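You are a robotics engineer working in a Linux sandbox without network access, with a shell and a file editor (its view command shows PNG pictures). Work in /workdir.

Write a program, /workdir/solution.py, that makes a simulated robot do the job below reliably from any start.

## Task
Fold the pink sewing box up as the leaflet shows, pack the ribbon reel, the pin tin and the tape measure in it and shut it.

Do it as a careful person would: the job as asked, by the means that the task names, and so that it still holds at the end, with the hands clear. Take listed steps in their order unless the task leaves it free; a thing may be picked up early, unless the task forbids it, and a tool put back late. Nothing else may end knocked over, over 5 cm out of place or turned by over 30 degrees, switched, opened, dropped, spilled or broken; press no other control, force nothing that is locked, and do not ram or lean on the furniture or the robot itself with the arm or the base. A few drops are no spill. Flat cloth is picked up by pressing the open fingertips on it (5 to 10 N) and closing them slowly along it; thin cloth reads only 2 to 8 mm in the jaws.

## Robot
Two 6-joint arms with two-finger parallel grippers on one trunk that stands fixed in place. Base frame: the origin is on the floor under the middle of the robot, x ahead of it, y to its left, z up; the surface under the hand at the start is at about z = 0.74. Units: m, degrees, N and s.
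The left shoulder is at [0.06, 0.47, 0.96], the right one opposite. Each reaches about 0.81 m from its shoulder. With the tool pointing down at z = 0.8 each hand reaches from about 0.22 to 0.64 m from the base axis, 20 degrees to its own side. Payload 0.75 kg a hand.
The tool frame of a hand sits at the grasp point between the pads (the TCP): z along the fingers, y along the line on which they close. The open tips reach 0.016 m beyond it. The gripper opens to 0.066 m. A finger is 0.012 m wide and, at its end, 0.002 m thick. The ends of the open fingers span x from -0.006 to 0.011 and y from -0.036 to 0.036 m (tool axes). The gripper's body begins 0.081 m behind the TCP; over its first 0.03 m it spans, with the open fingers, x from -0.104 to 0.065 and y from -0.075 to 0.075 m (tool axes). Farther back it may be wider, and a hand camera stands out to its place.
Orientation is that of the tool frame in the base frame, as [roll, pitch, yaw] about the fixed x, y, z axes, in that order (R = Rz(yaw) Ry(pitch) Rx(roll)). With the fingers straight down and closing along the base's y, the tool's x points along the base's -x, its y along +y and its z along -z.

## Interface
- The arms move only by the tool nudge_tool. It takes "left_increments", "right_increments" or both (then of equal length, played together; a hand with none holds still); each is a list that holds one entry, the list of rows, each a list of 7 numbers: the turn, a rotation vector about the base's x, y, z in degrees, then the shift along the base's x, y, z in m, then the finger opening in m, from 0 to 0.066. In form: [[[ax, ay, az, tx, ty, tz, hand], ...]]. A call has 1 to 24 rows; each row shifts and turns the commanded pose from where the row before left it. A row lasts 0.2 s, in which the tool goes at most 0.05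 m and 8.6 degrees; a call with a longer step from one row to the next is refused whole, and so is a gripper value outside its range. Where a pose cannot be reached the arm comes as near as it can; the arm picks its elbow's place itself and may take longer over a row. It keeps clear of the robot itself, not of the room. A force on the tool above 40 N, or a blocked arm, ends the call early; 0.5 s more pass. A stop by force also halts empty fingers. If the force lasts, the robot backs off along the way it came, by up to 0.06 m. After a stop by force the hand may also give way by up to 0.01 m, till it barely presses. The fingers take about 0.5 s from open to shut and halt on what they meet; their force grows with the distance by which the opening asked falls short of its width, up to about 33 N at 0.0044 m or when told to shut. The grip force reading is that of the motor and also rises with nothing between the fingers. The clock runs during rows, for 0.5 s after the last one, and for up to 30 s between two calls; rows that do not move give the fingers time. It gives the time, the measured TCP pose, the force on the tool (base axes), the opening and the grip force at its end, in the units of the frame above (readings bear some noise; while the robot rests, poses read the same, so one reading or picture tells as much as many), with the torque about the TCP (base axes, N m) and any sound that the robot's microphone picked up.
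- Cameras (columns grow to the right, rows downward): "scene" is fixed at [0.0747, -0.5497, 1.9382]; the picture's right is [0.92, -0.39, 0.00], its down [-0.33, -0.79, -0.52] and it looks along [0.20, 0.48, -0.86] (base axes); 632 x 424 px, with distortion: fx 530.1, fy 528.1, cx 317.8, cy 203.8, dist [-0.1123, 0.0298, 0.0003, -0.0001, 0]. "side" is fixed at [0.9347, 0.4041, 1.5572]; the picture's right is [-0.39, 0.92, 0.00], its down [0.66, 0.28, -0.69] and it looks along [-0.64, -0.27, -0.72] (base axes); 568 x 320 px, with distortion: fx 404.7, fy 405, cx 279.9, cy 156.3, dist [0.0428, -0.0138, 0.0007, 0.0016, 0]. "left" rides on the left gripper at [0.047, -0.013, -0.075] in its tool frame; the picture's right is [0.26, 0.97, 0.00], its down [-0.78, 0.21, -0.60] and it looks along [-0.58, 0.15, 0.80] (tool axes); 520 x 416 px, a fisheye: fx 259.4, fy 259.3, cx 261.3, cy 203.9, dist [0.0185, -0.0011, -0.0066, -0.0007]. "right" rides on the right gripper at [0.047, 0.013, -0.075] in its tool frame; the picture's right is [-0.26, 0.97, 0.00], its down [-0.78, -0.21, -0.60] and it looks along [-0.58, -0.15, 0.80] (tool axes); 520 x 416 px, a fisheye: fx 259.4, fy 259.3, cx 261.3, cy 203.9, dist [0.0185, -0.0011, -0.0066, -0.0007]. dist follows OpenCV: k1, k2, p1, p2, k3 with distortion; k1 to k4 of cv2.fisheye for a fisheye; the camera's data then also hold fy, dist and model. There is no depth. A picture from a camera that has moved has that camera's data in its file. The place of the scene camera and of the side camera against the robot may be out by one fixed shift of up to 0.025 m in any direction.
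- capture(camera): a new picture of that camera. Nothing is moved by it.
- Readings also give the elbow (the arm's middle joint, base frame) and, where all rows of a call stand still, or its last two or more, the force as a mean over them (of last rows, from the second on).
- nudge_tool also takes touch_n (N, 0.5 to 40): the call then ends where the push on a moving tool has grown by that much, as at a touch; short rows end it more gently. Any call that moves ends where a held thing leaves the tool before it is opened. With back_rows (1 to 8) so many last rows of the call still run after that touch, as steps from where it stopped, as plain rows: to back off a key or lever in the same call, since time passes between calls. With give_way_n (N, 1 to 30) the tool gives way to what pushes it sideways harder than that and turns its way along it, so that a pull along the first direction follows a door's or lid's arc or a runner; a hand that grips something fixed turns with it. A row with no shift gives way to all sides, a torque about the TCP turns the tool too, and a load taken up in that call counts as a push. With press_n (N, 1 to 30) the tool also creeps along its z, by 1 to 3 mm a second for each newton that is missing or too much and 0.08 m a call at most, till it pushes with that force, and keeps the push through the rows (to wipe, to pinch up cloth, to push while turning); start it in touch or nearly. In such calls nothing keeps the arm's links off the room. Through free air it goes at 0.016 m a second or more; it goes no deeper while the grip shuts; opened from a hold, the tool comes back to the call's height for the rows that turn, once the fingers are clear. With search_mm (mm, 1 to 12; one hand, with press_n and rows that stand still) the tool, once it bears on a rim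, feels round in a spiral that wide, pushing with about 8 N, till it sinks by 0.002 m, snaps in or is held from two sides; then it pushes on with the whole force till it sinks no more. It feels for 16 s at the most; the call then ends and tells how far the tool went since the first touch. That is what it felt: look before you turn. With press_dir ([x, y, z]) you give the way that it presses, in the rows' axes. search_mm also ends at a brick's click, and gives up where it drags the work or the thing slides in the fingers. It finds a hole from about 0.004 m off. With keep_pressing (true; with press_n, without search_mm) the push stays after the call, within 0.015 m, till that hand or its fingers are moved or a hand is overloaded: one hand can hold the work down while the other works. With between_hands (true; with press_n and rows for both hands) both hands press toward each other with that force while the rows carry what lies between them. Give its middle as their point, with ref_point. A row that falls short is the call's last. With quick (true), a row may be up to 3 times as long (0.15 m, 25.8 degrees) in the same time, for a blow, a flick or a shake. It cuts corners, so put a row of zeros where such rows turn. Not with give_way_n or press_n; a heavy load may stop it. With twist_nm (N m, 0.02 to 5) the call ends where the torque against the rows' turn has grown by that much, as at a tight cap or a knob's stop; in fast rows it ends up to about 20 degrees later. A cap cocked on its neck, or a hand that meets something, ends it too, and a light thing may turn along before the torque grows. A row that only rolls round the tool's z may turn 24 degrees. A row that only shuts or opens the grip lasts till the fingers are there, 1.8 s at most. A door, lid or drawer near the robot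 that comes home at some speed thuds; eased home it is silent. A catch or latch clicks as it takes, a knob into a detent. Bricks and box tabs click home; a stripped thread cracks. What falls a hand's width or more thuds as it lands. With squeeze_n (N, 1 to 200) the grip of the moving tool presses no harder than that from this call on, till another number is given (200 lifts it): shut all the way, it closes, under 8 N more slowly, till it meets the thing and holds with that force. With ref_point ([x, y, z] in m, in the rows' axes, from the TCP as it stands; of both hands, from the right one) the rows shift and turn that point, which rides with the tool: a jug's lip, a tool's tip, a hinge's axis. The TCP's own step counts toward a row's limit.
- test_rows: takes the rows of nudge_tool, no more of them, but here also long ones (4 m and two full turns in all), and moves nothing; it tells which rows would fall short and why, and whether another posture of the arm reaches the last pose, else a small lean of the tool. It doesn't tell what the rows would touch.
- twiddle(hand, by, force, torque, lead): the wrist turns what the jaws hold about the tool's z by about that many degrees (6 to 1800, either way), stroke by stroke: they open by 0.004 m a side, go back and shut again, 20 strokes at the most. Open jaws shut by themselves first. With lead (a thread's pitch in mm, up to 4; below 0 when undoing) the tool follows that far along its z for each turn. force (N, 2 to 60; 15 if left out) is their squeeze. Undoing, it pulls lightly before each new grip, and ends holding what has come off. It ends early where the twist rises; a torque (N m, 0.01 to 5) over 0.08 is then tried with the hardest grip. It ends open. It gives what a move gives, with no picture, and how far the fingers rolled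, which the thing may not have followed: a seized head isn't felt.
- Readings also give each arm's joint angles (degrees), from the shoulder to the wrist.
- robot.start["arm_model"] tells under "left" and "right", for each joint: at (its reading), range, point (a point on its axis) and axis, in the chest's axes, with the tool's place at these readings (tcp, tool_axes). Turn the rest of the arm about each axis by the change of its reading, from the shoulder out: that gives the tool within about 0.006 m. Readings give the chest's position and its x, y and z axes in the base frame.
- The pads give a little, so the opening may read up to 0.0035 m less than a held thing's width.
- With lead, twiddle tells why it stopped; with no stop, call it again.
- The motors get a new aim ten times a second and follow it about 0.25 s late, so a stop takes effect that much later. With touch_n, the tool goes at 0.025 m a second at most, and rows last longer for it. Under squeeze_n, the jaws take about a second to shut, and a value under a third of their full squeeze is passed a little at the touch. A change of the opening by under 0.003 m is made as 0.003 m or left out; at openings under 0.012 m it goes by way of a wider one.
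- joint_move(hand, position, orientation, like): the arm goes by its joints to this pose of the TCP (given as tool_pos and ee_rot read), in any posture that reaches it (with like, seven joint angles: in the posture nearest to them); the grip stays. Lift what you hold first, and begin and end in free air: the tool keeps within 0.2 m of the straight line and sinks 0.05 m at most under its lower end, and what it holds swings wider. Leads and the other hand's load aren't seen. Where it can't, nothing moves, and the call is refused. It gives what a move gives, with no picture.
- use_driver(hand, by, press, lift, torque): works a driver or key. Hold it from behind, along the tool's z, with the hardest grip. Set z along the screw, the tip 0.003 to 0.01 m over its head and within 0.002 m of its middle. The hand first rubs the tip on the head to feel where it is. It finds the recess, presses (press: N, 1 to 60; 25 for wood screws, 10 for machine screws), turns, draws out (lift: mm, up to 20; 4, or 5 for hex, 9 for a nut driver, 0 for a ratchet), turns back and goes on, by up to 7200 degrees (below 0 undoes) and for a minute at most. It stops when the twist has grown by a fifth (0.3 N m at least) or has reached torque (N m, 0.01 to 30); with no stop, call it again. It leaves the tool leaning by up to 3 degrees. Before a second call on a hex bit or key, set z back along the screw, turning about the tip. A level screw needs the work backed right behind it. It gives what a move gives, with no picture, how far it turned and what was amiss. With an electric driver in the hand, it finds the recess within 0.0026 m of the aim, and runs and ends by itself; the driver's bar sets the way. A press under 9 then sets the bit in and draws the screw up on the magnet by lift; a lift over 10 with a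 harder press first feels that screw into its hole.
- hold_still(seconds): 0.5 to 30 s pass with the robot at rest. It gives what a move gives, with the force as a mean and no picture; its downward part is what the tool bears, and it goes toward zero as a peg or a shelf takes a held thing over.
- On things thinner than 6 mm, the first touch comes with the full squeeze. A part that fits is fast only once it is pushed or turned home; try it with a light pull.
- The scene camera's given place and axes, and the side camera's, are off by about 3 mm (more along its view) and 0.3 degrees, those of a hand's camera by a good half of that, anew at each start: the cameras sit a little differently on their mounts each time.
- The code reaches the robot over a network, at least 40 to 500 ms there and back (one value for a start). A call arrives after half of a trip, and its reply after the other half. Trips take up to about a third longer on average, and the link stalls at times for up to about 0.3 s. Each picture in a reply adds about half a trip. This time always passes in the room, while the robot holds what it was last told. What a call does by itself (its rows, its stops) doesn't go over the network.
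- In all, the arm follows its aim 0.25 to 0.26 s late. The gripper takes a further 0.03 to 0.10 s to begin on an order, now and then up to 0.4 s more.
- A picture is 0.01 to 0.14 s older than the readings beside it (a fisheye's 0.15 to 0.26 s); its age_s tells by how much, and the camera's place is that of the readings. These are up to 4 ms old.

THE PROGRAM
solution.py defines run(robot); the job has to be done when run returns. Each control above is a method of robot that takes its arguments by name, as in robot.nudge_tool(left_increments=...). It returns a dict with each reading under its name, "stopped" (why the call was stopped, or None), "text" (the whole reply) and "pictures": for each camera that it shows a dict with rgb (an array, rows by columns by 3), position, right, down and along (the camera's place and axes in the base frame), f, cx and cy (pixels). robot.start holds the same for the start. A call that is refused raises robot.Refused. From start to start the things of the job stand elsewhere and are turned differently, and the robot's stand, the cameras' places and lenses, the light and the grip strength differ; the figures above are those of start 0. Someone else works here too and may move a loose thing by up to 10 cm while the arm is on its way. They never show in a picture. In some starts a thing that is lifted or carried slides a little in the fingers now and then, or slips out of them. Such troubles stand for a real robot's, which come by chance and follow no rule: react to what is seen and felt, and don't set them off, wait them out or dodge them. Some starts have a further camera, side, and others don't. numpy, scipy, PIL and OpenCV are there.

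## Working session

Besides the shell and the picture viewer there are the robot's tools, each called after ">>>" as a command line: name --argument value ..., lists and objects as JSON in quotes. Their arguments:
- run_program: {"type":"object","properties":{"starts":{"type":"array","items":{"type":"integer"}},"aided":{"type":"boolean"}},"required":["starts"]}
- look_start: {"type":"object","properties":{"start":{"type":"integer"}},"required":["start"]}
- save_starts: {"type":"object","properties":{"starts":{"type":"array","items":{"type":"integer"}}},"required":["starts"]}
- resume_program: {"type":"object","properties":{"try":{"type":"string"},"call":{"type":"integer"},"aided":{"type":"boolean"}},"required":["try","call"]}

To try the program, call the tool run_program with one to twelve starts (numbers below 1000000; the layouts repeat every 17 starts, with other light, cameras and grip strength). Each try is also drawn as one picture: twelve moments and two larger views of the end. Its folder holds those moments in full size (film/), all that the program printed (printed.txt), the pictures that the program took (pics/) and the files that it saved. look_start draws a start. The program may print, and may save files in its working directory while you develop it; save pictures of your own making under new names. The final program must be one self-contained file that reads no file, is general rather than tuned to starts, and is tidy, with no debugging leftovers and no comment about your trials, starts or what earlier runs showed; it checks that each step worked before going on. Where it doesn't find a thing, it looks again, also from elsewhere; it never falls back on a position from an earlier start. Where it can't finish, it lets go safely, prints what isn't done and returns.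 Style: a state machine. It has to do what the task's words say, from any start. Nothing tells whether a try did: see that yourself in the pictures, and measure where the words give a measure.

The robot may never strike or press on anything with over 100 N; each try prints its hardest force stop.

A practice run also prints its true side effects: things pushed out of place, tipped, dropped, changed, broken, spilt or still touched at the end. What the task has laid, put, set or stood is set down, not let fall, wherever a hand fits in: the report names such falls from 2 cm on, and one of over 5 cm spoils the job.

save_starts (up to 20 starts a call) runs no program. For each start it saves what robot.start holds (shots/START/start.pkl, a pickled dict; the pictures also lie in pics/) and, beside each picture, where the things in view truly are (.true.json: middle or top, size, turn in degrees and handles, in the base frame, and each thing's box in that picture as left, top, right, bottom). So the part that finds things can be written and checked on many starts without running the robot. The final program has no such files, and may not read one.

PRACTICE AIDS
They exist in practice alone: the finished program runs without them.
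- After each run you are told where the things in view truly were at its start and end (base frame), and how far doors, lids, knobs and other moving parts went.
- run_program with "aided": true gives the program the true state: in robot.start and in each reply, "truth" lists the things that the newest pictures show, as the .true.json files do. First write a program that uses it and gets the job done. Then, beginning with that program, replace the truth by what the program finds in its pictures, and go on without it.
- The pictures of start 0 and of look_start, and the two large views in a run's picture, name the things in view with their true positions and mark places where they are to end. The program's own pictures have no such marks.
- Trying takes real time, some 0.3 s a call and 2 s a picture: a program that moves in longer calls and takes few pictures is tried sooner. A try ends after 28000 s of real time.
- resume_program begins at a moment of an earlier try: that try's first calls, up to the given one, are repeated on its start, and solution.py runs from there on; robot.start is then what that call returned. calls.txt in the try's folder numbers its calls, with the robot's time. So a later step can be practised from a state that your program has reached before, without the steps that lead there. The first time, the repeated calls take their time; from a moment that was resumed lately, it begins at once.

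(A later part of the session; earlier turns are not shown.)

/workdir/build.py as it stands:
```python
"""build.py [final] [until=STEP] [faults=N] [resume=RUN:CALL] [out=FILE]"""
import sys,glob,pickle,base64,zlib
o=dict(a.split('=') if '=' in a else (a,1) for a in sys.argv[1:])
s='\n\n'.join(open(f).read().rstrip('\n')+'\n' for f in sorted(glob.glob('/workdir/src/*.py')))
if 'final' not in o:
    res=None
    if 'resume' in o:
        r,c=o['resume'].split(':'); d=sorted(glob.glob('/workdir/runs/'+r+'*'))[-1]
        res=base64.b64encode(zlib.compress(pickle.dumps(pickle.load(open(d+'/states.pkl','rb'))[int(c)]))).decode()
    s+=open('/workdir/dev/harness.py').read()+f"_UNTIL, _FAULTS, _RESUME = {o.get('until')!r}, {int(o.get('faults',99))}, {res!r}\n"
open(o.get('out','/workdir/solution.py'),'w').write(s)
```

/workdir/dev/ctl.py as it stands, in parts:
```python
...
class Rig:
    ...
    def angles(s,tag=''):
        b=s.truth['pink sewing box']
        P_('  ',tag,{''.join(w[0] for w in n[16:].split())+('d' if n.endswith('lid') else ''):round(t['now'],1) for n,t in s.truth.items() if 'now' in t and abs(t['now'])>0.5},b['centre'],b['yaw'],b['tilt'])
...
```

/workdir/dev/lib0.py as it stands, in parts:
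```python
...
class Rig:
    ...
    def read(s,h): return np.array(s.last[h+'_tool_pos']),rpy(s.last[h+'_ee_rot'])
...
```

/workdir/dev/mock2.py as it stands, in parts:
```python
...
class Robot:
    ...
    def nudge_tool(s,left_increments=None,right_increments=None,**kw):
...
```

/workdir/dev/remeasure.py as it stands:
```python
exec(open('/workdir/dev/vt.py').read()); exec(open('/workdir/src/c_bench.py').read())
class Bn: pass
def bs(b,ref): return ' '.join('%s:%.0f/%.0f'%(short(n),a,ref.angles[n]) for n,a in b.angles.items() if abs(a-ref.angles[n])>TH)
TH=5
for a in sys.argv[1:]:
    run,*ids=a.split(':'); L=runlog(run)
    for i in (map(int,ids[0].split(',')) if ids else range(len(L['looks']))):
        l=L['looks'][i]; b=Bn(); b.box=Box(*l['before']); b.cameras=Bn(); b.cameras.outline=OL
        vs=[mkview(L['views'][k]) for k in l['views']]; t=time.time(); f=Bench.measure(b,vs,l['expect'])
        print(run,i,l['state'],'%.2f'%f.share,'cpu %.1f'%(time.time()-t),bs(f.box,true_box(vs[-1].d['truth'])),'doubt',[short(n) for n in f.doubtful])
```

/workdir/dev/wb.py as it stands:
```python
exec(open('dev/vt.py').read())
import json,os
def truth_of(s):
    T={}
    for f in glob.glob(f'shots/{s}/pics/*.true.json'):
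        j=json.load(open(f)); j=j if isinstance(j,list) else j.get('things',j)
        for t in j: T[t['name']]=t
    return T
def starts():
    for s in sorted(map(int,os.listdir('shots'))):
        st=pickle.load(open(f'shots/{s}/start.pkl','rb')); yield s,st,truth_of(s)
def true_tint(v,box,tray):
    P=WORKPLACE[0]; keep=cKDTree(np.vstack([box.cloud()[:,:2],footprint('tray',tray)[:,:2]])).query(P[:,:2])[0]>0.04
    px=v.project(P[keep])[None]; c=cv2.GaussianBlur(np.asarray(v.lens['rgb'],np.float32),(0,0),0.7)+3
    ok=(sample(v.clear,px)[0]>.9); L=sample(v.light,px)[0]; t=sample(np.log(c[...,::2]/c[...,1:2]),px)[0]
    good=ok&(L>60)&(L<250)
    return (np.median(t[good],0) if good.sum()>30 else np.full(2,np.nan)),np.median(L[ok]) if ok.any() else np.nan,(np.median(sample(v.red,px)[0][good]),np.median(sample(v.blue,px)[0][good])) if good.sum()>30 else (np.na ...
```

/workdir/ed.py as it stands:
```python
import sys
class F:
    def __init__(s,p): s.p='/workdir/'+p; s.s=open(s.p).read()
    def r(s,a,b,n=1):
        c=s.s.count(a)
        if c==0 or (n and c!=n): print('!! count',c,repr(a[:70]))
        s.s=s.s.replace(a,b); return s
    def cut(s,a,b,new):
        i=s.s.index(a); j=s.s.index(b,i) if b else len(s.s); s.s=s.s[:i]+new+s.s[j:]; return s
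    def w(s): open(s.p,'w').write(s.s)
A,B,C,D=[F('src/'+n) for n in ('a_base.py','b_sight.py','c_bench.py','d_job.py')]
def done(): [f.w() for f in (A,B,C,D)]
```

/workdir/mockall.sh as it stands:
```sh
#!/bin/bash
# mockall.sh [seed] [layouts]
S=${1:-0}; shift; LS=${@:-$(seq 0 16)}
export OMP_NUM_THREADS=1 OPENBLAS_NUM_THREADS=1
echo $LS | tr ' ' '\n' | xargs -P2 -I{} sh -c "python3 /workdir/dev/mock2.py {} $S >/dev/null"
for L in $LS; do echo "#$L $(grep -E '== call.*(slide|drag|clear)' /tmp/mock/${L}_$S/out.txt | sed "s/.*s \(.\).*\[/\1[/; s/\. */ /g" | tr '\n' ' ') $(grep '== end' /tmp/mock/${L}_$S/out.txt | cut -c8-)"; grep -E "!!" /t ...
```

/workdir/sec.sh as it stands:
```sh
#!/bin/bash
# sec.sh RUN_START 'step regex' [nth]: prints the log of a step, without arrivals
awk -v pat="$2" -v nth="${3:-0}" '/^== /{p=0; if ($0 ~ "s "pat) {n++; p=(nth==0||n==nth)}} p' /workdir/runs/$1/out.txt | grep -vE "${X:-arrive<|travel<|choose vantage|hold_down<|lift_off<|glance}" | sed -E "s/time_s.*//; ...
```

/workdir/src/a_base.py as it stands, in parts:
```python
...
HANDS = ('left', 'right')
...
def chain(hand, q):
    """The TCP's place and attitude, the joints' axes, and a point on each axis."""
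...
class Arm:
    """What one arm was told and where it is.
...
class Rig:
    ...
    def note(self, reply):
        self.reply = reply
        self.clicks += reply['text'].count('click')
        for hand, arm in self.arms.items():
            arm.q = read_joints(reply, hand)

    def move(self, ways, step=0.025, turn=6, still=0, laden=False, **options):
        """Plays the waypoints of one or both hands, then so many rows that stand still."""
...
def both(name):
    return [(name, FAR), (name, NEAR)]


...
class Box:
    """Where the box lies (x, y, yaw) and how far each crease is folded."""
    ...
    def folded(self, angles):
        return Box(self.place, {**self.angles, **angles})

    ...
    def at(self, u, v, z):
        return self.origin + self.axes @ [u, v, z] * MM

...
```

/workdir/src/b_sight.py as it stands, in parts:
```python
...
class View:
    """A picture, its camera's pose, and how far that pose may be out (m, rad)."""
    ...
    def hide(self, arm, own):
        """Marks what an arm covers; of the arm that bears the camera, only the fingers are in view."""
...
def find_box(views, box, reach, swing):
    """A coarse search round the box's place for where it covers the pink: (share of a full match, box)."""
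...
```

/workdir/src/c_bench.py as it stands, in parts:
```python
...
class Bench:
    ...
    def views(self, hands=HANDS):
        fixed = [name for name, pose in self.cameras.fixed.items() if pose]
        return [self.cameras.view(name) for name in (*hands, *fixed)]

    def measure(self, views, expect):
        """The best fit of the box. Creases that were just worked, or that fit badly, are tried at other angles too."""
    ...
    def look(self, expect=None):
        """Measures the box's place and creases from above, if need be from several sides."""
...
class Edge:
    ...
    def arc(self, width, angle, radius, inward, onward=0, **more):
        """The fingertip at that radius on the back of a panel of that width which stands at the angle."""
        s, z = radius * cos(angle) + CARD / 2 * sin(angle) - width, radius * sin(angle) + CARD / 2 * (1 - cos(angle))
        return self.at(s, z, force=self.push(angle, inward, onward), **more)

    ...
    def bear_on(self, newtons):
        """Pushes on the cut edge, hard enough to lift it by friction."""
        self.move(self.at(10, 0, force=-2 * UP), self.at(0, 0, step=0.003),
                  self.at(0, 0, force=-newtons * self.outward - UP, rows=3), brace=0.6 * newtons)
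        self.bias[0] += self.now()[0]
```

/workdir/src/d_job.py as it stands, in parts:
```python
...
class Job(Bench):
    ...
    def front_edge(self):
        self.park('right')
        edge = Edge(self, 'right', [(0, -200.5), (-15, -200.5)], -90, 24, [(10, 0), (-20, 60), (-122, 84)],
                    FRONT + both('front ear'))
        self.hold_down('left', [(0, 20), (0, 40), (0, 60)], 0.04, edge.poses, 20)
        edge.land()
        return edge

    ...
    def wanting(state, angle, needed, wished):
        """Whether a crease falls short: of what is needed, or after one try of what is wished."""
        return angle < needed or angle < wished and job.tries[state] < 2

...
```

```bash
cd /workdir && cat > _e.py <<'EOF'
from ed import *
C.r("""    def measure(self, views, expect):
        \"\"\"The best fit of the box. Creases that were just worked, or that fit badly, are tried at other angles too.\"\"\"
""","""    def measure(self, views, expect, upset=False):
        \"\"\"The best fit of the box. Creases that were just worked, or that fit badly, are tried at other angles too.\"\"\"
""")
C.r("""            others += range(-20, 111, 26) if name in best.doubtful and name not in self.latched else []
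""","""            if name in best.doubtful and name not in self.latched:
                others += [*range(-20, 111, 26)] if upset or name in expect else [*guess.angles[name] + np.array([-24, 24])]
""")
C.r("    def look(self, expect=None):","    def look(self, expect=None, upset=False):")
C.r("self.measure(self.views(), expect)","self.measure(self.views(), expect, upset)")
D.r("""        if ('calibrate',) in self.done:
            self.look()""","""        if ('calibrate',) in self.done:
            self.look(upset=True)""")
D.r("""        ears = [ear for ear in both(kind) if""","""        if ('ears', kind) not in self.done:
            self.box = self.box.folded({ear: min(self.box.angles[ear], -5) for ear in both(kind)})
        ears = [ear for ear in both(kind) if""")
D.r("""            if angles['front ear', k] < 50 and angles['back ear', k] < 50 and wanting(""","""            if not job.tries['ears', 'back ear'] and wanting(""")
D.r("""            if angles['front'] < 15 and wanting(('ears', kind), min(angles[ear] for ear in both(kind)), 65, goal):
""","""            least = min(angles[ear] for ear in both(kind))
            if ('ears', kind) not in job.done or angles['front'] < 15 and wanting(('ears', kind), least, 65, goal):
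""")
done()
EOF
python3 _e.py; grep -n "def _measured" -A3 dev/harness.py | cut -c1-200; for r in 67 60; do S='s/\|L \[[^|]*\|R/R/' W=170 ./sec.sh 050_start$r 'front $|knee' | grep -E "\|\| |LOOK|choose"; S='s/\|L \[[^|]*\|R/R/' W=170 ./sec.sh 050_start$r 'wrap' 1; done
```

```text
81:def _measured(s, fit, first, before, cpu, views, expect, *a, **k):
82-    _P('  LOOK %d v%d share %.2f found %d cpu %.1f' % (len(_D.looks), views[0].number, fit.share, fit.found, cpu), _bs(fit.box, _tbox()))
83-    _D.looks.append(dict(views=[v.number for v in views], before=(before.place, before.angles), expect=expect, after=(fit.box.place, fit.box.angles), state=_D.state))
84-_wrap(Bench, 'measure', _measured)
   choose __init__<front_edge<front:1370 right [[0 -200] 24 16 -90] 9 reach 
  325 572s front:1379 R [6 -48 102] e[0 4 1] F[-12 -19 1] w66.0 || fr:91 to:25 in:7 s+:84 f+:92 f-:92
  326 574s front:1381 R [6 -164 77] e[0 7 1] F[10 10 -5] w65.7 || fr:49 to:14 in:1 f+:82 f-:87
  LOOK 14 v119 share 0.84  (397 145 3.6) d(-4 1 0.6) fr:51/49 to:11/14 s+:84/84 f+:82/82 b+:88/87 s-:84/83 f-:90/87 b-:86/87
   choose knee:1404 left [0 10 1] 7 reach 
  338 594s grip_card<knee:1408 |L [1 -130 75] e[1 0 0] F[-3 8 4] w2.0 || box+[-1 3 1] fr:46 to:29 in:12
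  339 597s knee:1409 |L [0 -79 87] e[0 1 -2] F[9 -8 -6] w2.0 || box+[1 -2 -1] fr:88 to:25 in:8 f+:89 f-:89
  340 599s knee:1411 |L [-1 -79 82] e[-1 3 -2] F[0 -1 13] w2.0 || box+[-1 2 0] fr:85 to:31
  341 600s knee:1411 |L [-1 -94 78] e[-1 2 -1] F[-4 2 12] w2.0 || fr:66 to:51 in:11 f+:85 f-:87
  342 601s knee:1411 |L [1 -104 69] e[1 3 1] F[-6 6 8] w2.0 || box+[2 5 0] fr:46 to:70 f+:82
  343 603s knee:1411 |L [2 -110 45] e[2 4 -2] F[-5 6 8] w2.0 || box+[0 9 0] fr:12 to:102
  345 609s knee:1412 |L [-5 -134 93] e[0 -1 0] F[2 0 -5] w39.6 || box+[-1 -6 1] fr:26 to:56 in:1
  LOOK 15 v123 share 0.86  (397 155 3.7) d(-4 0 -0.3) fr:25/26 to:53/56 in:6/1 s+:82/83 f+:81/82 b+:88/87 s-:84/83 f-:89/87 b-:86/87
== call 377 652s wrap 
   choose wrap:1436 right [47 10 0] 10 things 
  388 673s wrap:1441 R [8 -124 42] e[2 -7 0] F[-4 -7 -2] w44.6 || fr:30
  389 675s wrap:1441 R [6 -79 73] e[0 3 10] F[-1 -4 -2] w56.4 || box+[1 3 1] fr:87 to:45 in:-1 s+:82 f+:90 f-:90
  390 679s wrap:1441 R [7 -81 52] e[1 2 17] F[-16 -12 21] w34.7 || fr:62 to:102 in:6 s+:90 s-:90
   !! FAULT wrap the inner wall did not turn over [1443]
   choose __init__<front_edge<front:1370 right [[0 -200] 24 16 -90] 12 straight 
  263 494s front:1379 R [5 -52 104] e[-1 2 2] F[-11 -15 1] w65.9 || fr:72 to:48 in:10 s+:85 f+:87 s-:73 f-:-17
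  264 497s front:1381 R [5 -169 79] e[-1 2 1] F[9 10 -4] w65.9 || fr:39 to:25 in:1 f+:83 f-:-14
  LOOK 12 v100 share 0.89  (380 132 5.6) d(2 -3 0.6) fr:44/38 to:19/25 s+:85/85 f+:82/83 b+:95/94 s-:75/75 f-:-14/-14 b-:89/89
   choose knee:1404 left [10 35 -1] 14 straight 
  275 520s grip_card<knee:1408 |L [11 -135 75] e[1 -1 4] F[1 -4 1] w2.1 || box+[-1 4 0] fr:34 to:42 in:10
  276 524s knee:1409 |L [10 -81 90] e[0 -1 1] F[4 -10 -6] w2.0 || box+[-2 9 1] fr:61 to:48
  277 525s knee:1411 |L [10 -80 81] e[0 3 -4] F[1 -5 8] w2.0 || fr:58 to:59
  278 527s knee:1411 |L [10 -92 71] e[0 5 -7] F[-3 8 7] w2.0 || fr:40 to:76
  279 528s knee:1411 |L [12 -101 64] e[2 5 -4] F[-4 9 7] w2.0 || box+[1 -3 0] fr:28 to:86
  280 529s knee:1411 |L [13 -110 44] e[3 4 -3] F[-3 9 8] w2.0 || box+[0 -2 1] fr:4 to:110 f-:-9
  282 538s knee:1412 |L [-7 -134 90] e[0 -1 1] F[5 -14 -4] w40.0 || box+[1 2 -2] fr:15 to:61 in:2
  LOOK 13 v104 share 0.88  (380 143 5.1) d(2 -2 0.1) fr:14/15 to:58/61 in:6/2 s+:84/84 f+:82/83 b+:94/93 s-:74/74 f-:101/-11 b-:88/89
== call 313 583s wrap 
   choose wrap:1436 right [55 20 0] 13 straight 
  324 602s wrap:1441 R [15 -129 49] e[9 -9 4] F[-3 -10 -2] w43.5 || box+[2 0 0] fr:25 to:80
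  325 605s wrap:1441 R [14 -87 80] e[9 -2 14] F[3 -8 0] w55.4 || fr:75 to:78 in:-1 f+:87 f-:-16
  327 611s wrap:1441 R [12 -83 56] e[6 0 19] F[-8 -10 23] w33.5 || fr:71 to:97 in:10 s+:90 f+:90
   !! FAULT wrap the inner wall did not turn over [1443]
```

```bash
cd /workdir && W=175 S='s/ F\[[^]]*\]//g; s/<shut:[0-9]*//' ./sec.sh 050_start67 'shut' | sed -E 's/ s\+.* b\+/ b+/'; W=175 ./sec.sh 050_start67 'clear' | grep '|| '; for r in 54 64 51; do W=175 S='s/ F\[[^]]*\]//g; s/<shut:[0-9]*//' ./sec.sh 050_start$r 'shut' | tail -4 | sed -E 's/ s\+.*//'; done; grep -h "choose wrap" runs/049_*/out.txt runs/050_*/out.txt | grep -o '\[.*\]' | tr '\n' ' '
```

```text
== call 571 1024s shut 
  LOOK 26 v191 share 0.78  (421 61 13.6) d(-2 2 0.6) fr:94/89 to:89/84 in:91/95 ba:35/35 li:7/8 fl:69/69 b+:88/87 w+:87/86 s-:90/89 f-:90?90 b-:85/88 w-:87/8
   choose shut:1684 left [0 42 5] 14 straight 
   choose shut:1687 right [0 48 10] 44 things 
  584 1046s shut:1692 |R [7 -94 54] e[1 0 -1] w0.0 ||
  586 1055s shut:1693 |L [9 9 94] e[3 0 0] w0.0 || ba:90 li:67 b+:90
   choose tuck right [10] 23 reach 
  587 1060s tuck |R [7 -83 103] e[2 2 2] w66.0 ||
  588 1063s tuck |L [9 100 33] e[3 -1 0] w0.0 || b-:90
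  589 1064s tuck |L [6 100 32] e[0 -1 0] w0.0 ||
  590 1066s tuck |L [5 102 32] e[-1 0 -1] w0.0 ||
  591 1069s tuck |L [5 102 33] e[-1 0 1] w0.0 |R [3 -60 103] e[-3 6 2] w29.7 || box+[-2 1 -1] li:69 fl:120
  592 1071s tuck |R [2 -65 67] e[-4 8 3] w29.7 || li:80 fl:123
  594 1079s tuck |L [7 103 33] e[1 2 1] w0.0 |R [2 -89 49] e[-4 -3 -8] w45.5 || li:92 fl:88
  595 1080s tuck |L [7 126 41] e[1 1 1] w0.0 ||
  LOOK 27 v195 share 0.83  (419 60 12.8) d(-2 1 0.8) fr:89/89 to:92/84 in:89/95 ba:89/90 li:92/92 fl:90/88 b+:89?90 w+:87/88 s-:95/89 f-:90?90 b-:88/90 w-:86
  605 1097s clear:1209 |R [-2 -51 17] e[-2 -1 -2] F[16 10 -6] w66.0 || ba:87
  512 874s tuck |R [-3 -68 67] e[-3 5 2] w29.3 || li:81 fl:120
  514 881s tuck |L [4 102 31] e[-2 1 -2] w0.0 |R [-3 -91 50] e[-3 -4 -8] w42.8 || box+[2 -7 0] li:93 fl:88 b+:92
  515 882s tuck |L [6 124 41] e[0 -1 1] w0.0 ||
  LOOK 22 v160 share 0.86  (394 53 11.8) d(1 3 -0.2) fr:89/90 to:89/83 in:90/96 ba:90/88 li:92/94 fl:90/86
  576 1003s tuck |R [1 -65 67] e[-5 7 2] w29.6 || li:81 fl:120
  578 1010s tuck |L [7 102 34] e[1 1 2] w0.0 |R [3 -89 50] e[-3 -3 -8] w42.5 || box+[1 -3 -1] in:97 li:93 fl:87
  579 1011s tuck |L [5 125 42] e[-1 0 2] w0.0 ||
  LOOK 26 v188 share 0.86  (381 54 9.5) d(-6 -1 0.5) fr:89/90 to:89/82 in:89/97 ba:87/88 li:95/94 fl:90/85
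  526 899s tuck |R [-3 -67 69] e[-3 5 3] w30.6 || box+[-3 2 -1] li:81 fl:114
  528 906s tuck |L [4 101 33] e[-2 -1 0] w0.0 |R [-2 -88 50] e[-2 -2 -8] w45.1 || box+[0 -4 0] li:92 fl:89
  529 907s tuck |L [6 124 40] e[0 -1 -1] w0.0 ||
  LOOK 23 v170 share 0.83  (376 64 6.7) d(2 -1 -0.3) fr:88/90 to:90/82 in:90/97 ba:92/90 li:91/92 fl:90/89
[55 10 0] [55 15 -20] [55 20 0] [47 10 0] [55 15 0] [51 15 0] [51 15 0] [51 15 0] [47 10 0] [51 15 0] [51 20 0] [51 20 0] [55 15 0] [51 25 0] [55 20 0] [55 20 0] [47 15 0] [47 10 0] [47 10 0] [51 15 0] [47 15 0] [47 10 0] [47 10 0] 
```

```bash
cd /workdir && for r in 050_start64 050_start51 049_start38 050_start54 050_start62; do echo $r; S='s/\|L \[[^|]*\|R/R/; s/<[a-z_<]*:[0-9]*//; s/ w6.*\|\|/ /; s/ s\+.*//; s/share.*d\(/(/' W=120 ./sec.sh $r 'kink' | grep -vE "==|choose" | cut -c7-; done
```

```text
050_start64
449s land R [5 -181 17] e[-1 -1 6] F[-11 -11 14] 
452s bear_on R [0 -166 18] e[-6 5 0] F[-11 -20 6] 
456s kink:1361 R [0 -141 64] e[-6 7 3] F[-8 -10 3] 
459s kink:1363 R [5 -179 107] e[-1 -1 0] F[1 1 -7] 
 12 v102 (-9 -2 0.3)
481s land R [7 -180 18] e[1 1 6] F[-9 -9 13] 
483s bear_on R [0 -166 17] e[-6 5 0] F[-11 -22 8] 
488s kink:1361 R [-1 -142 64] e[-7 8 2] F[-9 -11 2] 
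491s kink:1363 R [5 -182 106] e[-1 -3 -1] F[-1 0 -6] 
 13 v109 (-9 -3 0.3)
513s land R [7 -179 18] e[1 1 6] F[-9 -9 10] 
515s bear_on R [2 -166 18] e[-4 5 0] F[-8 -22 8] 
520s kink:1361 R [1 -138 67] e[-5 11 5] F[-10 -9 2] 
523s kink:1363 R [7 -176 107] e[1 1 0] F[0 -1 -8] 
 14 v116 (-9 -2 0.4)
546s land R [7 -180 17] e[1 1 6] F[-12 -12 11] 
549s bear_on R [0 -166 18] e[-6 5 1] F[-8 -20 5] 
554s kink:1361 R [1 -147 63] e[-5 2 1] F[-9 -15 5]  fr:4 to:34 in:15
557s kink:1363 R [5 -178 107] e[0 0 -1] F[-1 -1 -6]  fr:-0 to:14 in:3
 15 v123 (-9 -2 -0.4) to:17/14 in:0/3
050_start51
442s land R [6 -181 18] e[0 -1 7] F[-16 -18 20] 
445s bear_on R [4 -168 19] e[-1 3 0] F[-7 -19 9] 
450s kink:1361 R [5 -149 65] e[-1 2 2] F[-8 -15 4]  fr:6 to:30 in:15
452s kink:1363 R [7 -181 108] e[1 -1 0] F[-1 -1 -6]  fr:0 to:12 in:1
 12 v105 (1 -2 -0.5) to:11/12
476s land R [7 -180 19] e[1 1 7] F[-17 -19 21] 
479s bear_on R [0 -161 19] e[-6 10 1] F[-6 -14 5] 
484s kink:1361 R [0 -135 63] e[-6 9 0] F[-8 -11 2]  fr:22 to:25 in:8
486s kink:1363 R [5 -171 109] e[-1 2 0] F[0 -1 -7]  fr:8 to:13 in:1
 13 v112 (1 -2 -0.5) fr:0/8 to:24/13
049_start38
476s land R [7 -182 18] e[1 -1 7] F[-13 -15 18] 
479s bear_on R [0 -168 19] e[-6 3 0] F[-8 -21 7] 
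484s kink:1361 R [0 -144 67] e[-6 7 4] F[-9 -10 2] 
487s kink:1363 R [5 -184 107] e[-1 -4 -1] F[0 -2 -7] 
 14 v121 (1 1 -0.2)
511s land R [7 -181 18] e[1 0 7] F[-11 -12 16] 
513s bear_on R [3 -169 18] e[-3 2 0] F[-11 -26 7] 
518s kink:1361 R [3 -149 64] e[-3 3 2] F[-9 -17 4]  fr:6 to:32 in:15
521s kink:1363 R [6 -180 107] e[0 0 -2] F[-1 -2 -7]  fr:-0 to:13 in:1
 15 v128 (1 1 -0.2) to:13/13
050_start54
421s land R [6 -179 18] e[0 2 6] F[-10 -10 15] 
423s bear_on R [2 -168 18] e[-4 3 0] F[-5 -21 8] 
428s kink:1361 R [3 -147 65] e[-3 5 3] F[-11 -15 5]  to:39 in:15
431s kink:1363 R [5 -181 108] e[-1 0 0] F[-2 -1 -8]  to:18 in:1
 11 v95 (0 2 0.1) to:15/18
050_start62
463s land R [5 -181 19] e[-1 0 7] F[-13 -12 16] 
465s bear_on R [1 -168 18] e[-5 3 0] F[-4 -17 7] 
470s kink:1361 R [2 -148 64] e[-4 3 2] F[-11 -17 5]  fr:5 to:33 in:15
473s kink:1363 R [6 -182 110] e[1 -2 1] F[-1 0 -7]  fr:0 to:14 in:1
 14 v113 (-5 -0 0.9) to:14/14
```

```bash
cd /workdir && cat > _e.py <<'EOF'
from ed import *
A.r("""            try:
                self.note(self.robot.nudge_tool(""","""            before = {hand: arm.q for hand, arm in self.arms.items()}
            try:
                self.note(self.robot.nudge_tool(""")
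A.r("""                arm.command = chain(hand, arm.q)[:2]
                if hand in plans:""","""                arm.command = chain(hand, arm.q if hand in plans else before[hand])[:2]
                if hand in plans:""")
D.r("""        width = 104
        edge = self.front_edge()
        edge.bear_on(10)
        edge.move(*[edge.arc(width, *stop, step=0.004) for stop in (
            (5, 104, 10), (10, 104, 9), (14, 104, 7), (17, 104, 6), (20.5, 103, 6), (24, 100.5, 5.5), (27, 97, 5))], dict(rows=4))
""","""        width, harder = 104, 1 + 0.12 * min(self.tries['kink',] - 1, 4)
        stops = [(5, 104, 10), (10, 104, 9), (14, 104, 7), (17, 104, 6), (20.5, 103, 6), (24, 100.5, 5.5), (27, 97, 5)]
        edge = self.front_edge()
        edge.bear_on(10 * harder)
        edge.move(*[edge.arc(width, angle, radius, newtons * harder, step=0.004) for angle, radius, newtons in stops],
                  dict(rows=4))
""")
D.r("""        if angles['front'] < 15 and wanting(('kink',), 2 * angles['front'] + angles['top'] + angles['inner'], 7, 11):
""","""        if 2 * angles['front'] + angles['top'] + angles['inner'] < 7:
""")
D.r("MOST_TRIES = {'slide': 14, 'recover': 12, 'pack': 6}","MOST_TRIES = {'slide': 20, 'recover': 14, 'kink': 8, 'wrap': 5, 'pack': 6}")
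D.r("self.box.at(0, v - 98, 22)","self.box.at(0, v - 98, 15)")
done()
EOF
python3 _e.py; python3 build.py faults=4 && ./mockall.sh 2>&1 | grep -v "WARN arrive<shut" | cut -c1-150 | tail -12; python3 dev/remeasure.py 050_start53 050_start60:4,5,6,7,8 | cut -c1-130 | grep ':' | grep -v "to:[89].\/8. \(in:[0-9/]* \)\?doubt"
```

```text
 WARN arrive<ears {'leaflet right': 9}
 WARN ears {'leaflet right': 12}
#10 s[453 125 10 ] s[413 125 10 ] s[453 125 10 ] s[385 135 3 ] s[400 50 15 ]  call 258 755s cpu 6 (453 109 -3.0)
#11 s[459 125 10 ] s[419 125 10 ] s[459 125 10 ] s[385 135 3 ] s[400 70 15 ]  call 260 766s cpu 6 (459 173 -8.0)
#12 s[446 125 10 ] s[406 125 10 ] s[446 125 10 ] s[385 135 3 ] s[400 50 15 ]  call 258 755s cpu 6 (446 192 -2.0)
#13 s[375 125 10 ] s[362 135 3 ] s[390 50 13 1]  call 253 753s cpu 7 (350 156 28.0)
#14 s[478 135 10 ] s[438 130 10 ] s[478 135 10 ] s[385 145 3 ] s[400 65 15 ]  call 258 760s cpu 6 (478 197 -1.0)
#15 s[404 125 10 ] s[375 125 10 ] s[404 125 10 ] s[385 135 3 ] s[400 50 15 ]  call 258 761s cpu 6 (404 82 -2.0)
#16 d[ 434 -243 -123 ] s[500 125 10 ] s[460 125 10 ] s[500 125 10 ] s[400 135 3 ] s[420 60 15 ] c[420 130 15 ] d[ 434 -118 -123 ]  call 276 813s cpu 7
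 WARN arrive<clear {'box right': 2}
 WARN clear {'notion right': -14}
 WARN travel<look<clear {'box right': 3}grep: warning: stray \ before /
Traceback (most recent call last):
  File "/workdir/dev/remeasure.py", line 9, in <module>
    vs=[mkview(L['views'][k]) for k in l['views']]; t=time.time(); f=Bench.measure(b,vs,l['expect'])
                                                                     ~~~~~~~~~~~~~^^^^^^^^^^^^^^^^^^
  File "<string>", line 86, in measure
AttributeError: 'Bn' object has no attribute 'latched'
```

```bash
cd /workdir && sed -i "s/b.cameras.outline=OL$/b.cameras.outline=OL; b.latched=(FRONT+both('side')+both('front ear')) if true_box(L['views'][l['views'][-1]]['truth']).angles['inner']>85 else []/; s/^TH=5/TH=11/" dev/remeasure.py && (python3 dev/remeasure.py 050_start53 050_start60:4,5,6,7,8 > v/r0.txt & python3 dev/remeasure.py 050_start63 > v/r1.txt; wait); grep -h ':' v/r0.txt v/r1.txt | cut -c1-130; for f in v/r0.txt v/r1.txt; do grep -o ' 0\.[0-9][0-9] ' $f | tr -d '\n'; echo; done; for r in 53 63; do grep -o 'share 0\.[0-9][0-9] ' runs/050_start$r/out.txt | sed 's/share//' | tr -d '\n'; echo; done
python3 - <<'EOF'
exec(open('dev/wb.py').read())
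R=[]
for s,st,T in starts():
    if 'pink sewing box' not in T: continue
    b=T['pink sewing box']; v=View(st['pictures']['scene'])
    for h in HANDS: v.hide(Arm(h,st),False)
    m,box=find_box([v],Box((0.42,0.15,0)),0.24,50); e=(box.place-[*b['centre'][:2],b['yaw']])*[1e3,1e3,1]
    R.append([m,np.hypot(*e[:2]),abs(e[2])])
    if R[-1][1]>50 or R[-1][2]>10: print(s,m,e)
print(np.percentile(R,[0,50,100],axis=0).T.round(2).tolist())
EOF
```

```text
050_start53 19 recover 0.83 cpu 1.0 to:97/57 in:10/52 f-:99/87 doubt []
050_start60 6 slide 0.82 cpu 0.6 f-:101/-8 doubt ['f+']
050_start60 7 ears back ear 0.85 cpu 1.0 f-:99/-8 doubt []
050_start60 8 ears front ear 0.84 cpu 0.6 f-:99/-8 doubt []
050_start63 16 slide 0.80 cpu 1.0 f+:64/80 doubt ['w-']
050_start63 17 slide 0.82 cpu 0.6 f+:63/80 doubt ['w-']
 0.90  0.76  0.89  0.88  0.85  0.83  0.88  0.92  0.83  0.85  0.82  0.87  0.89  0.90  0.89  0.82  0.85  0.86  0.87  0.83  0.76  0.77  0.77  0.77  0.74  0.79  0.78  0.82  0.87  0.83  0.82  0.85  0.84 
 0.88  0.87  0.88  0.86  0.85  0.83  0.93  0.92  0.95  0.92  0.92  0.93  0.93  0.93  0.88  0.87  0.80  0.82  0.73  0.82  0.80  0.81  0.78  0.79  0.81 
 0.87  0.70  0.88  0.87  0.84  0.80  0.85  0.88  0.80  0.82  0.80  0.85  0.88  0.89  0.89  0.83  0.85  0.85  0.85  0.81  0.74  0.78  0.77  0.77  0.73  0.79  0.78  0.77 
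 0.86  0.84  0.86  0.82  0.84  0.80  0.92  0.92  0.93  0.91  0.92  0.92  0.93  0.93  0.88  0.86  0.79  0.81  0.73  0.81  0.80  0.81  0.78  0.79  0.85 
[[0.41, 0.84, 0.89], [3.61, 16.76, 30.36], [0.0, 0.5, 9.0]]
```

```bash
cd /workdir && cat > _e.py <<'EOF'
from ed import *
D.r("""            if ('ears', kind) not in job.done or angles['front'] < 15 and wanting(""","""            if ('ears', kind) not in job.done or not job.tries['front',] and wanting(""")
D.r("""            if angles['front'] < 15 and angles['side', k] < 82 and not job.tries['square', k]:""","""            if angles['side', k] < 82 and not job.tries['square', k] and not job.tries['front',]:""")
done()
EOF
python3 _e.py; python3 build.py faults=5 && ./mockall.sh 1 "3 9" 2>&1 | grep -v "WARN arrive<shut" | cut -c1-150 | tail -4
```

```text
#3 s[462 125 10 ] s[422 125 10 ] s[462 125 10 ] s[385 135 3 ] s[400 50 15 ]  call 265 777s cpu 6 (462 97 13.0)
#9 s[375 125 10 ] s[367 135 3 ] s[395 50 14 1]  call 256 767s cpu 8 (355 49 -3.0)
```

>>> run_program --starts '[55,60,65,68,69,70,71,73,74,75,76,83]' --aided true

```text
start 55: the program ran to its end; ended at 1060 s after 589 calls; force stops 3, the hardest at 40 N; side effects: none; picture: runs/054_start55/film.png
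truly, at the start (base frame, m): pink sewing box middle [0.326, 0.126, 0.741], turned 20.0 degrees; ribbon reel middle [0.433, -0.242, 0.753], turned -54.0 degrees; pink sewing box inside top [0.326, 0.128, 0.743], turned 20.0 degrees; pin tin middle [0.373, -0.303, 0.753], turned -40.0 degrees; tape measure middle [0.316, -0.365, 0.753], turned -34.0 degrees; pink sewing box front wall middle [0.368, 0.012, 0.741], turned to -0.0 degrees (shut 90.0, open 0.0); pink sewing box wall top middle [0.378, -0.014, 0.741], turned to -0.0 degrees (shut 90.0, open 0.0); pink sewing box inner wall middle [0.387, -0.04, 0.741], turned to 0.0 degrees (shut 90.0, open 0.0); pink sewing box left front ear middle [0.259, -0.029, 0.741], turned to -0.0 degrees (shut 90.0, open 0.0); pink sewing box right front ear middle [0.477, 0.051, 0.741], turned to -0.0 degrees (shut 90.0, open 0.0); pink sewing box left side middle [0.217, 0.086, 0.741], turned to 0.0 degrees (shut 90.0, open 0.0); pink sewing box right side middle [0.436, 0.166, 0.741], turned to 0.0 degrees (shut 90.0, open 0.0); pink sewing box back wall middle [0.285, 0.24, 0.741], turned to -0.0 degrees (shut 90.0, open 0.0); notions tray middle [0.373, -0.303, 0.744], turned -44.0 degrees; sewing box leaflet middle [0.663, 0.067, 0.873], turned -80.0 degrees; pink sewing box left back ear middle [0.176, 0.2, 0.741], turned to 0.0 degrees (shut 90.0, open 0.0)
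truly, at the end (base frame, m): pink sewing box inside top [0.37, 0.052, 0.743], turned 5.0 degrees; notions tray middle [0.371, -0.311, 0.744], turned -43.0 degrees; pink sewing box lid middle [0.37, 0.055, 0.787], turned to 92.4 degrees (shut 90.0, open 0.0); pink sewing box left lid wing middle [0.282, 0.045, 0.768], turned to 87.9 degrees (shut 90.0, open 0.0); pink sewing box wall top middle [0.379, -0.043, 0.791], turned to 80.7 degrees (shut 90.0, open 0.0); pink sewing box left side middle [0.279, 0.041, 0.766], turned to 89.5 degrees (shut 90.0, open 0.0); pink sewing box back wall middle [0.361, 0.147, 0.766], turned to 89.6 degrees (shut 90.0, open 0.0); pink sewing box inner wall middle [0.379, -0.039, 0.767], turned to 98.3 degrees (shut 90.0, open 0.0); pink sewing box lid flap middle [0.378, -0.035, 0.764], turned to 87.7 degrees (shut 90.0, open 0.0); pink sewing box front wall middle [0.379, -0.046, 0.766], turned to 89.5 degrees (shut 90.0, open 0.0); pink sewing box right lid wing middle [0.457, 0.061, 0.768], turned to 87.9 degrees (shut 90.0, open 0.0); pink sewing box right side middle [0.461, 0.059, 0.766], turned to 89.5 degrees (shut 90.0, open 0.0); red test lead middle [0.702, -0.304, 0.758]; sewing box leaflet middle [0.663, 0.067, 0.873], turned -80.0 degrees; yellow test lead middle [0.709, -0.284, 0.753]; blue test lead middle [0.709, -0.325, 0.754]
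truly, parts that move: pink sewing box front wall turns from 90 (shut) to 0 (open) degrees: -0 at the start, -0 to 90.5 on the way, 89.5 at the end; pink sewing box wall top turns from 90 (shut) to 0 (open) degrees: -0 at the start, -0 to 97.1 on the way, 80.7 at the end; pink sewing box inner wall turns from 90 (shut) to 0 (open) degrees: 0 at the start, 0 to 109.3 on the way, 98.3 at the end; pink sewing box left front ear turns from 90 (shut) to 0 (open) degrees: -0 at the start, -27.9 to 152.3 on the way, 89.6 at the end; pink sewing box right front ear turns from 90 (shut) to 0 (open) degrees: -0 at the start, -26.8 to 137.2 on the way, 89.6 at the end; pink sewing box left side turns from 90 (shut) to 0 (open) degrees: 0 at the start, 0 to 146.4 on the way, 89.5 at the end; pink sewing box right side turns from 90 (shut) to 0 (open) degrees: 0 at the start, 0 to 145.8 on the way, 89.5 at the end; pink sewing box back wall turns from 90 (shut) to 0 (open) degrees: -0 at the start, -2.3 to 90.5 on the way, 89.6 at the end
wrap: stopped in row 3 (left hand): the force on the tool passed its limit at 40 N (the readings are from after the stop); the commanded pose is now the measured one
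recover: stopped in row 3 (left hand): the force on the tool passed its limit at 40 N (the readings are from after the stop); the commanded pose is now the measured one
recover: stopped in row 3 (left hand): the force on the tool passed its limit at 40 N (the readings are from after the stop); the commanded pose is now the measured one
The box is folded, packed and shut.

start 60: the program ran to its end; ended at 936 s after 474 calls; force stops 0; side effects: none; picture: runs/054_start60/film.png
truly, at the start (base frame, m): pink sewing box middle [0.355, 0.049, 0.741], turned -3.0 degrees; ribbon reel middle [0.357, -0.297, 0.753], turned 53.0 degrees; pink sewing box inside top [0.355, 0.051, 0.743], turned -3.0 degrees; pin tin middle [0.432, -0.336, 0.753], turned 67.0 degrees; tape measure middle [0.509, -0.373, 0.753], turned 73.0 degrees; notions tray middle [0.432, -0.336, 0.744], turned 63.0 degrees; pink sewing box left side middle [0.239, 0.055, 0.741], turned to 0.0 degrees (shut 90.0, open 0.0); pink sewing box left front ear middle [0.232, -0.067, 0.741], turned to -0.0 degrees (shut 90.0, open 0.0); pink sewing box front wall middle [0.348, -0.072, 0.741], turned to -0.0 degrees (shut 90.0, open 0.0); pink sewing box left back ear middle [0.245, 0.176, 0.741], turned to 0.0 degrees (shut 90.0, open 0.0); pink sewing box back wall middle [0.361, 0.17, 0.741], turned to -0.0 degrees (shut 90.0, open 0.0); pink sewing box wall top middle [0.347, -0.1, 0.741], turned to -0.0 degrees (shut 90.0, open 0.0); black test lead middle [0.725, -0.393, 0.758]; red test lead middle [0.719, -0.311, 0.758]; pink sewing box inner wall middle [0.346, -0.127, 0.741], turned to 0.0 degrees (shut 90.0, open 0.0); blue test lead middle [0.726, -0.332, 0.754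]
truly, at the end (base frame, m): pink sewing box inside top [0.398, 0.053, 0.743], turned 12.0 degrees; pink sewing box lid middle [0.398, 0.056, 0.787], turned to 91.9 degrees (shut 90.0, open 0.0); notions tray middle [0.432, -0.336, 0.744], turned 63.0 degrees; pink sewing box left lid wing middle [0.312, 0.036, 0.768], turned to 87.9 degrees (shut 90.0, open 0.0); pink sewing box left side middle [0.309, 0.033, 0.766], turned to 89.4 degrees (shut 90.0, open 0.0); pink sewing box wall top middle [0.418, -0.04, 0.791], turned to 81.2 degrees (shut 90.0, open 0.0); pink sewing box back wall middle [0.379, 0.146, 0.766], turned to 90.1 degrees (shut 90.0, open 0.0); pink sewing box inner wall middle [0.417, -0.037, 0.767], turned to 97.9 degrees (shut 90.0, open 0.0); pink sewing box front wall middle [0.418, -0.043, 0.766], turned to 89.5 degrees (shut 90.0, open 0.0); pink sewing box right side middle [0.488, 0.07, 0.766], turned to 89.8 degrees (shut 90.0, open 0.0); sewing box leaflet middle [0.679, 0.11, 0.873], turned -106.0 degrees; red test lead middle [0.719, -0.311, 0.758]; yellow test lead middle [0.725, -0.291, 0.753]; blue test lead middle [0.726, -0.332, 0.754]; black test lead middle [0.725, -0.393, 0.758]
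truly, parts that move: pink sewing box left side turns from 90 (shut) to 0 (open) degrees: 0 at the start, 0 to 145.9 on the way, 89.4 at the end; pink sewing box left front ear turns from 90 (shut) to 0 (open) degrees: -0 at the start, -27.2 to 154.1 on the way, 89.6 at the end; pink sewing box front wall turns from 90 (shut) to 0 (open) degrees: -0 at the start, -0 to 90.5 on the way, 89.5 at the end; pink sewing box left back ear turns from 90 (shut) to 0 (open) degrees: 0 at the start, -27.1 to 153 on the way, 89.9 at the end; pink sewing box back wall turns from 90 (shut) to 0 (open) degrees: -0 at the start, -2.3 to 90.5 on the way, 90.1 at the end; pink sewing box wall top turns from 90 (shut) to 0 (open) degrees: -0 at the start, -0 to 99.4 on the way, 81.2 at the end; pink sewing box inner wall turns from 90 (shut) to 0 (open) degrees: 0 at the start, -1.4 to 109.7 on the way, 97.9 at the end; pink sewing box lid turns from 90 (shut) to 0 (open) degrees: 0 at the start, -1.2 to 91.9 on the way, 91.9 at the end
The box is folded, packed and shut.

start 65: the program ran to its end; ended at 1102 s after 554 calls; force stops 0; side effects: none; picture: runs/054_start65/film.png
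truly, at the start (base frame, m): pink sewing box middle [0.478, 0.197, 0.741], turned -1.0 degrees; ribbon reel middle [0.31, -0.194, 0.753], turned 94.0 degrees; pink sewing box inside top [0.478, 0.198, 0.743], turned -1.0 degrees; pin tin middle [0.393, -0.173, 0.753], turned 108.0 degrees; tape measure middle [0.474, -0.15, 0.753], turned 114.0 degrees; pink sewing box left front ear middle [0.359, 0.077, 0.741], turned to -0.0 degrees (shut 90.0, open 0.0); pink sewing box left side middle [0.362, 0.199, 0.741], turned to 0.0 degrees (shut 90.0, open 0.0); pink sewing box front wall middle [0.475, 0.075, 0.741], turned to -0.0 degrees (shut 90.0, open 0.0); pink sewing box wall top middle [0.474, 0.047, 0.741], turned to -0.0 degrees (shut 90.0, open 0.0); pink sewing box inner wall middle [0.474, 0.02, 0.741], turned to 0.0 degrees (shut 90.0, open 0.0); notions tray middle [0.393, -0.173, 0.744], turned 104.0 degrees; pink sewing box left back ear middle [0.364, 0.32, 0.741], turned to 0.0 degrees (shut 90.0, open 0.0); pink sewing box right front ear middle [0.591, 0.072, 0.741], turned to -0.0 degrees (shut 90.0, open 0.0); pink sewing box back wall middle [0.48, 0.318, 0.741], turned to -0.0 degrees (shut 90.0, open 0.0); pink sewing box right side middle [0.594, 0.194, 0.741], turned to 0.0 degrees (shut 90.0, open 0.0); pink sewing box right back ear middle [0.596, 0.315, 0.741], turned to 0.0 degrees (shut 90.0, open 0.0)
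truly, at the end (base frame, m): pink sewing box inside top [0.405, 0.062, 0.743], turned 11.0 degrees; pink sewing box lid middle [0.404, 0.066, 0.787], turned to 92.5 degrees (shut 90.0, open 0.0); notions tray middle [0.395, -0.175, 0.744], turned 105.0 degrees; pink sewing box left lid wing middle [0.319, 0.047, 0.768], turned to 87.9 degrees (shut 90.0, open 0.0); pink sewing box left side middle [0.315, 0.044, 0.766], turned to 89.8 degrees (shut 90.0, open 0.0); pink sewing box wall top middle [0.423, -0.031, 0.791], turned to 82.6 degrees (shut 90.0, open 0.0); pink sewing box back wall middle [0.387, 0.156, 0.766], turned to 89.6 degrees (shut 90.0, open 0.0); pink sewing box inner wall middle [0.422, -0.028, 0.767], turned to 96.5 degrees (shut 90.0, open 0.0); pink sewing box front wall middle [0.423, -0.035, 0.766], turned to 89.5 degrees (shut 90.0, open 0.0); pink sewing box right lid wing middle [0.491, 0.08, 0.768], turned to 87.9 degrees (shut 90.0, open 0.0); pink sewing box right side middle [0.495, 0.078, 0.766], turned to 89.8 degrees (shut 90.0, open 0.0)
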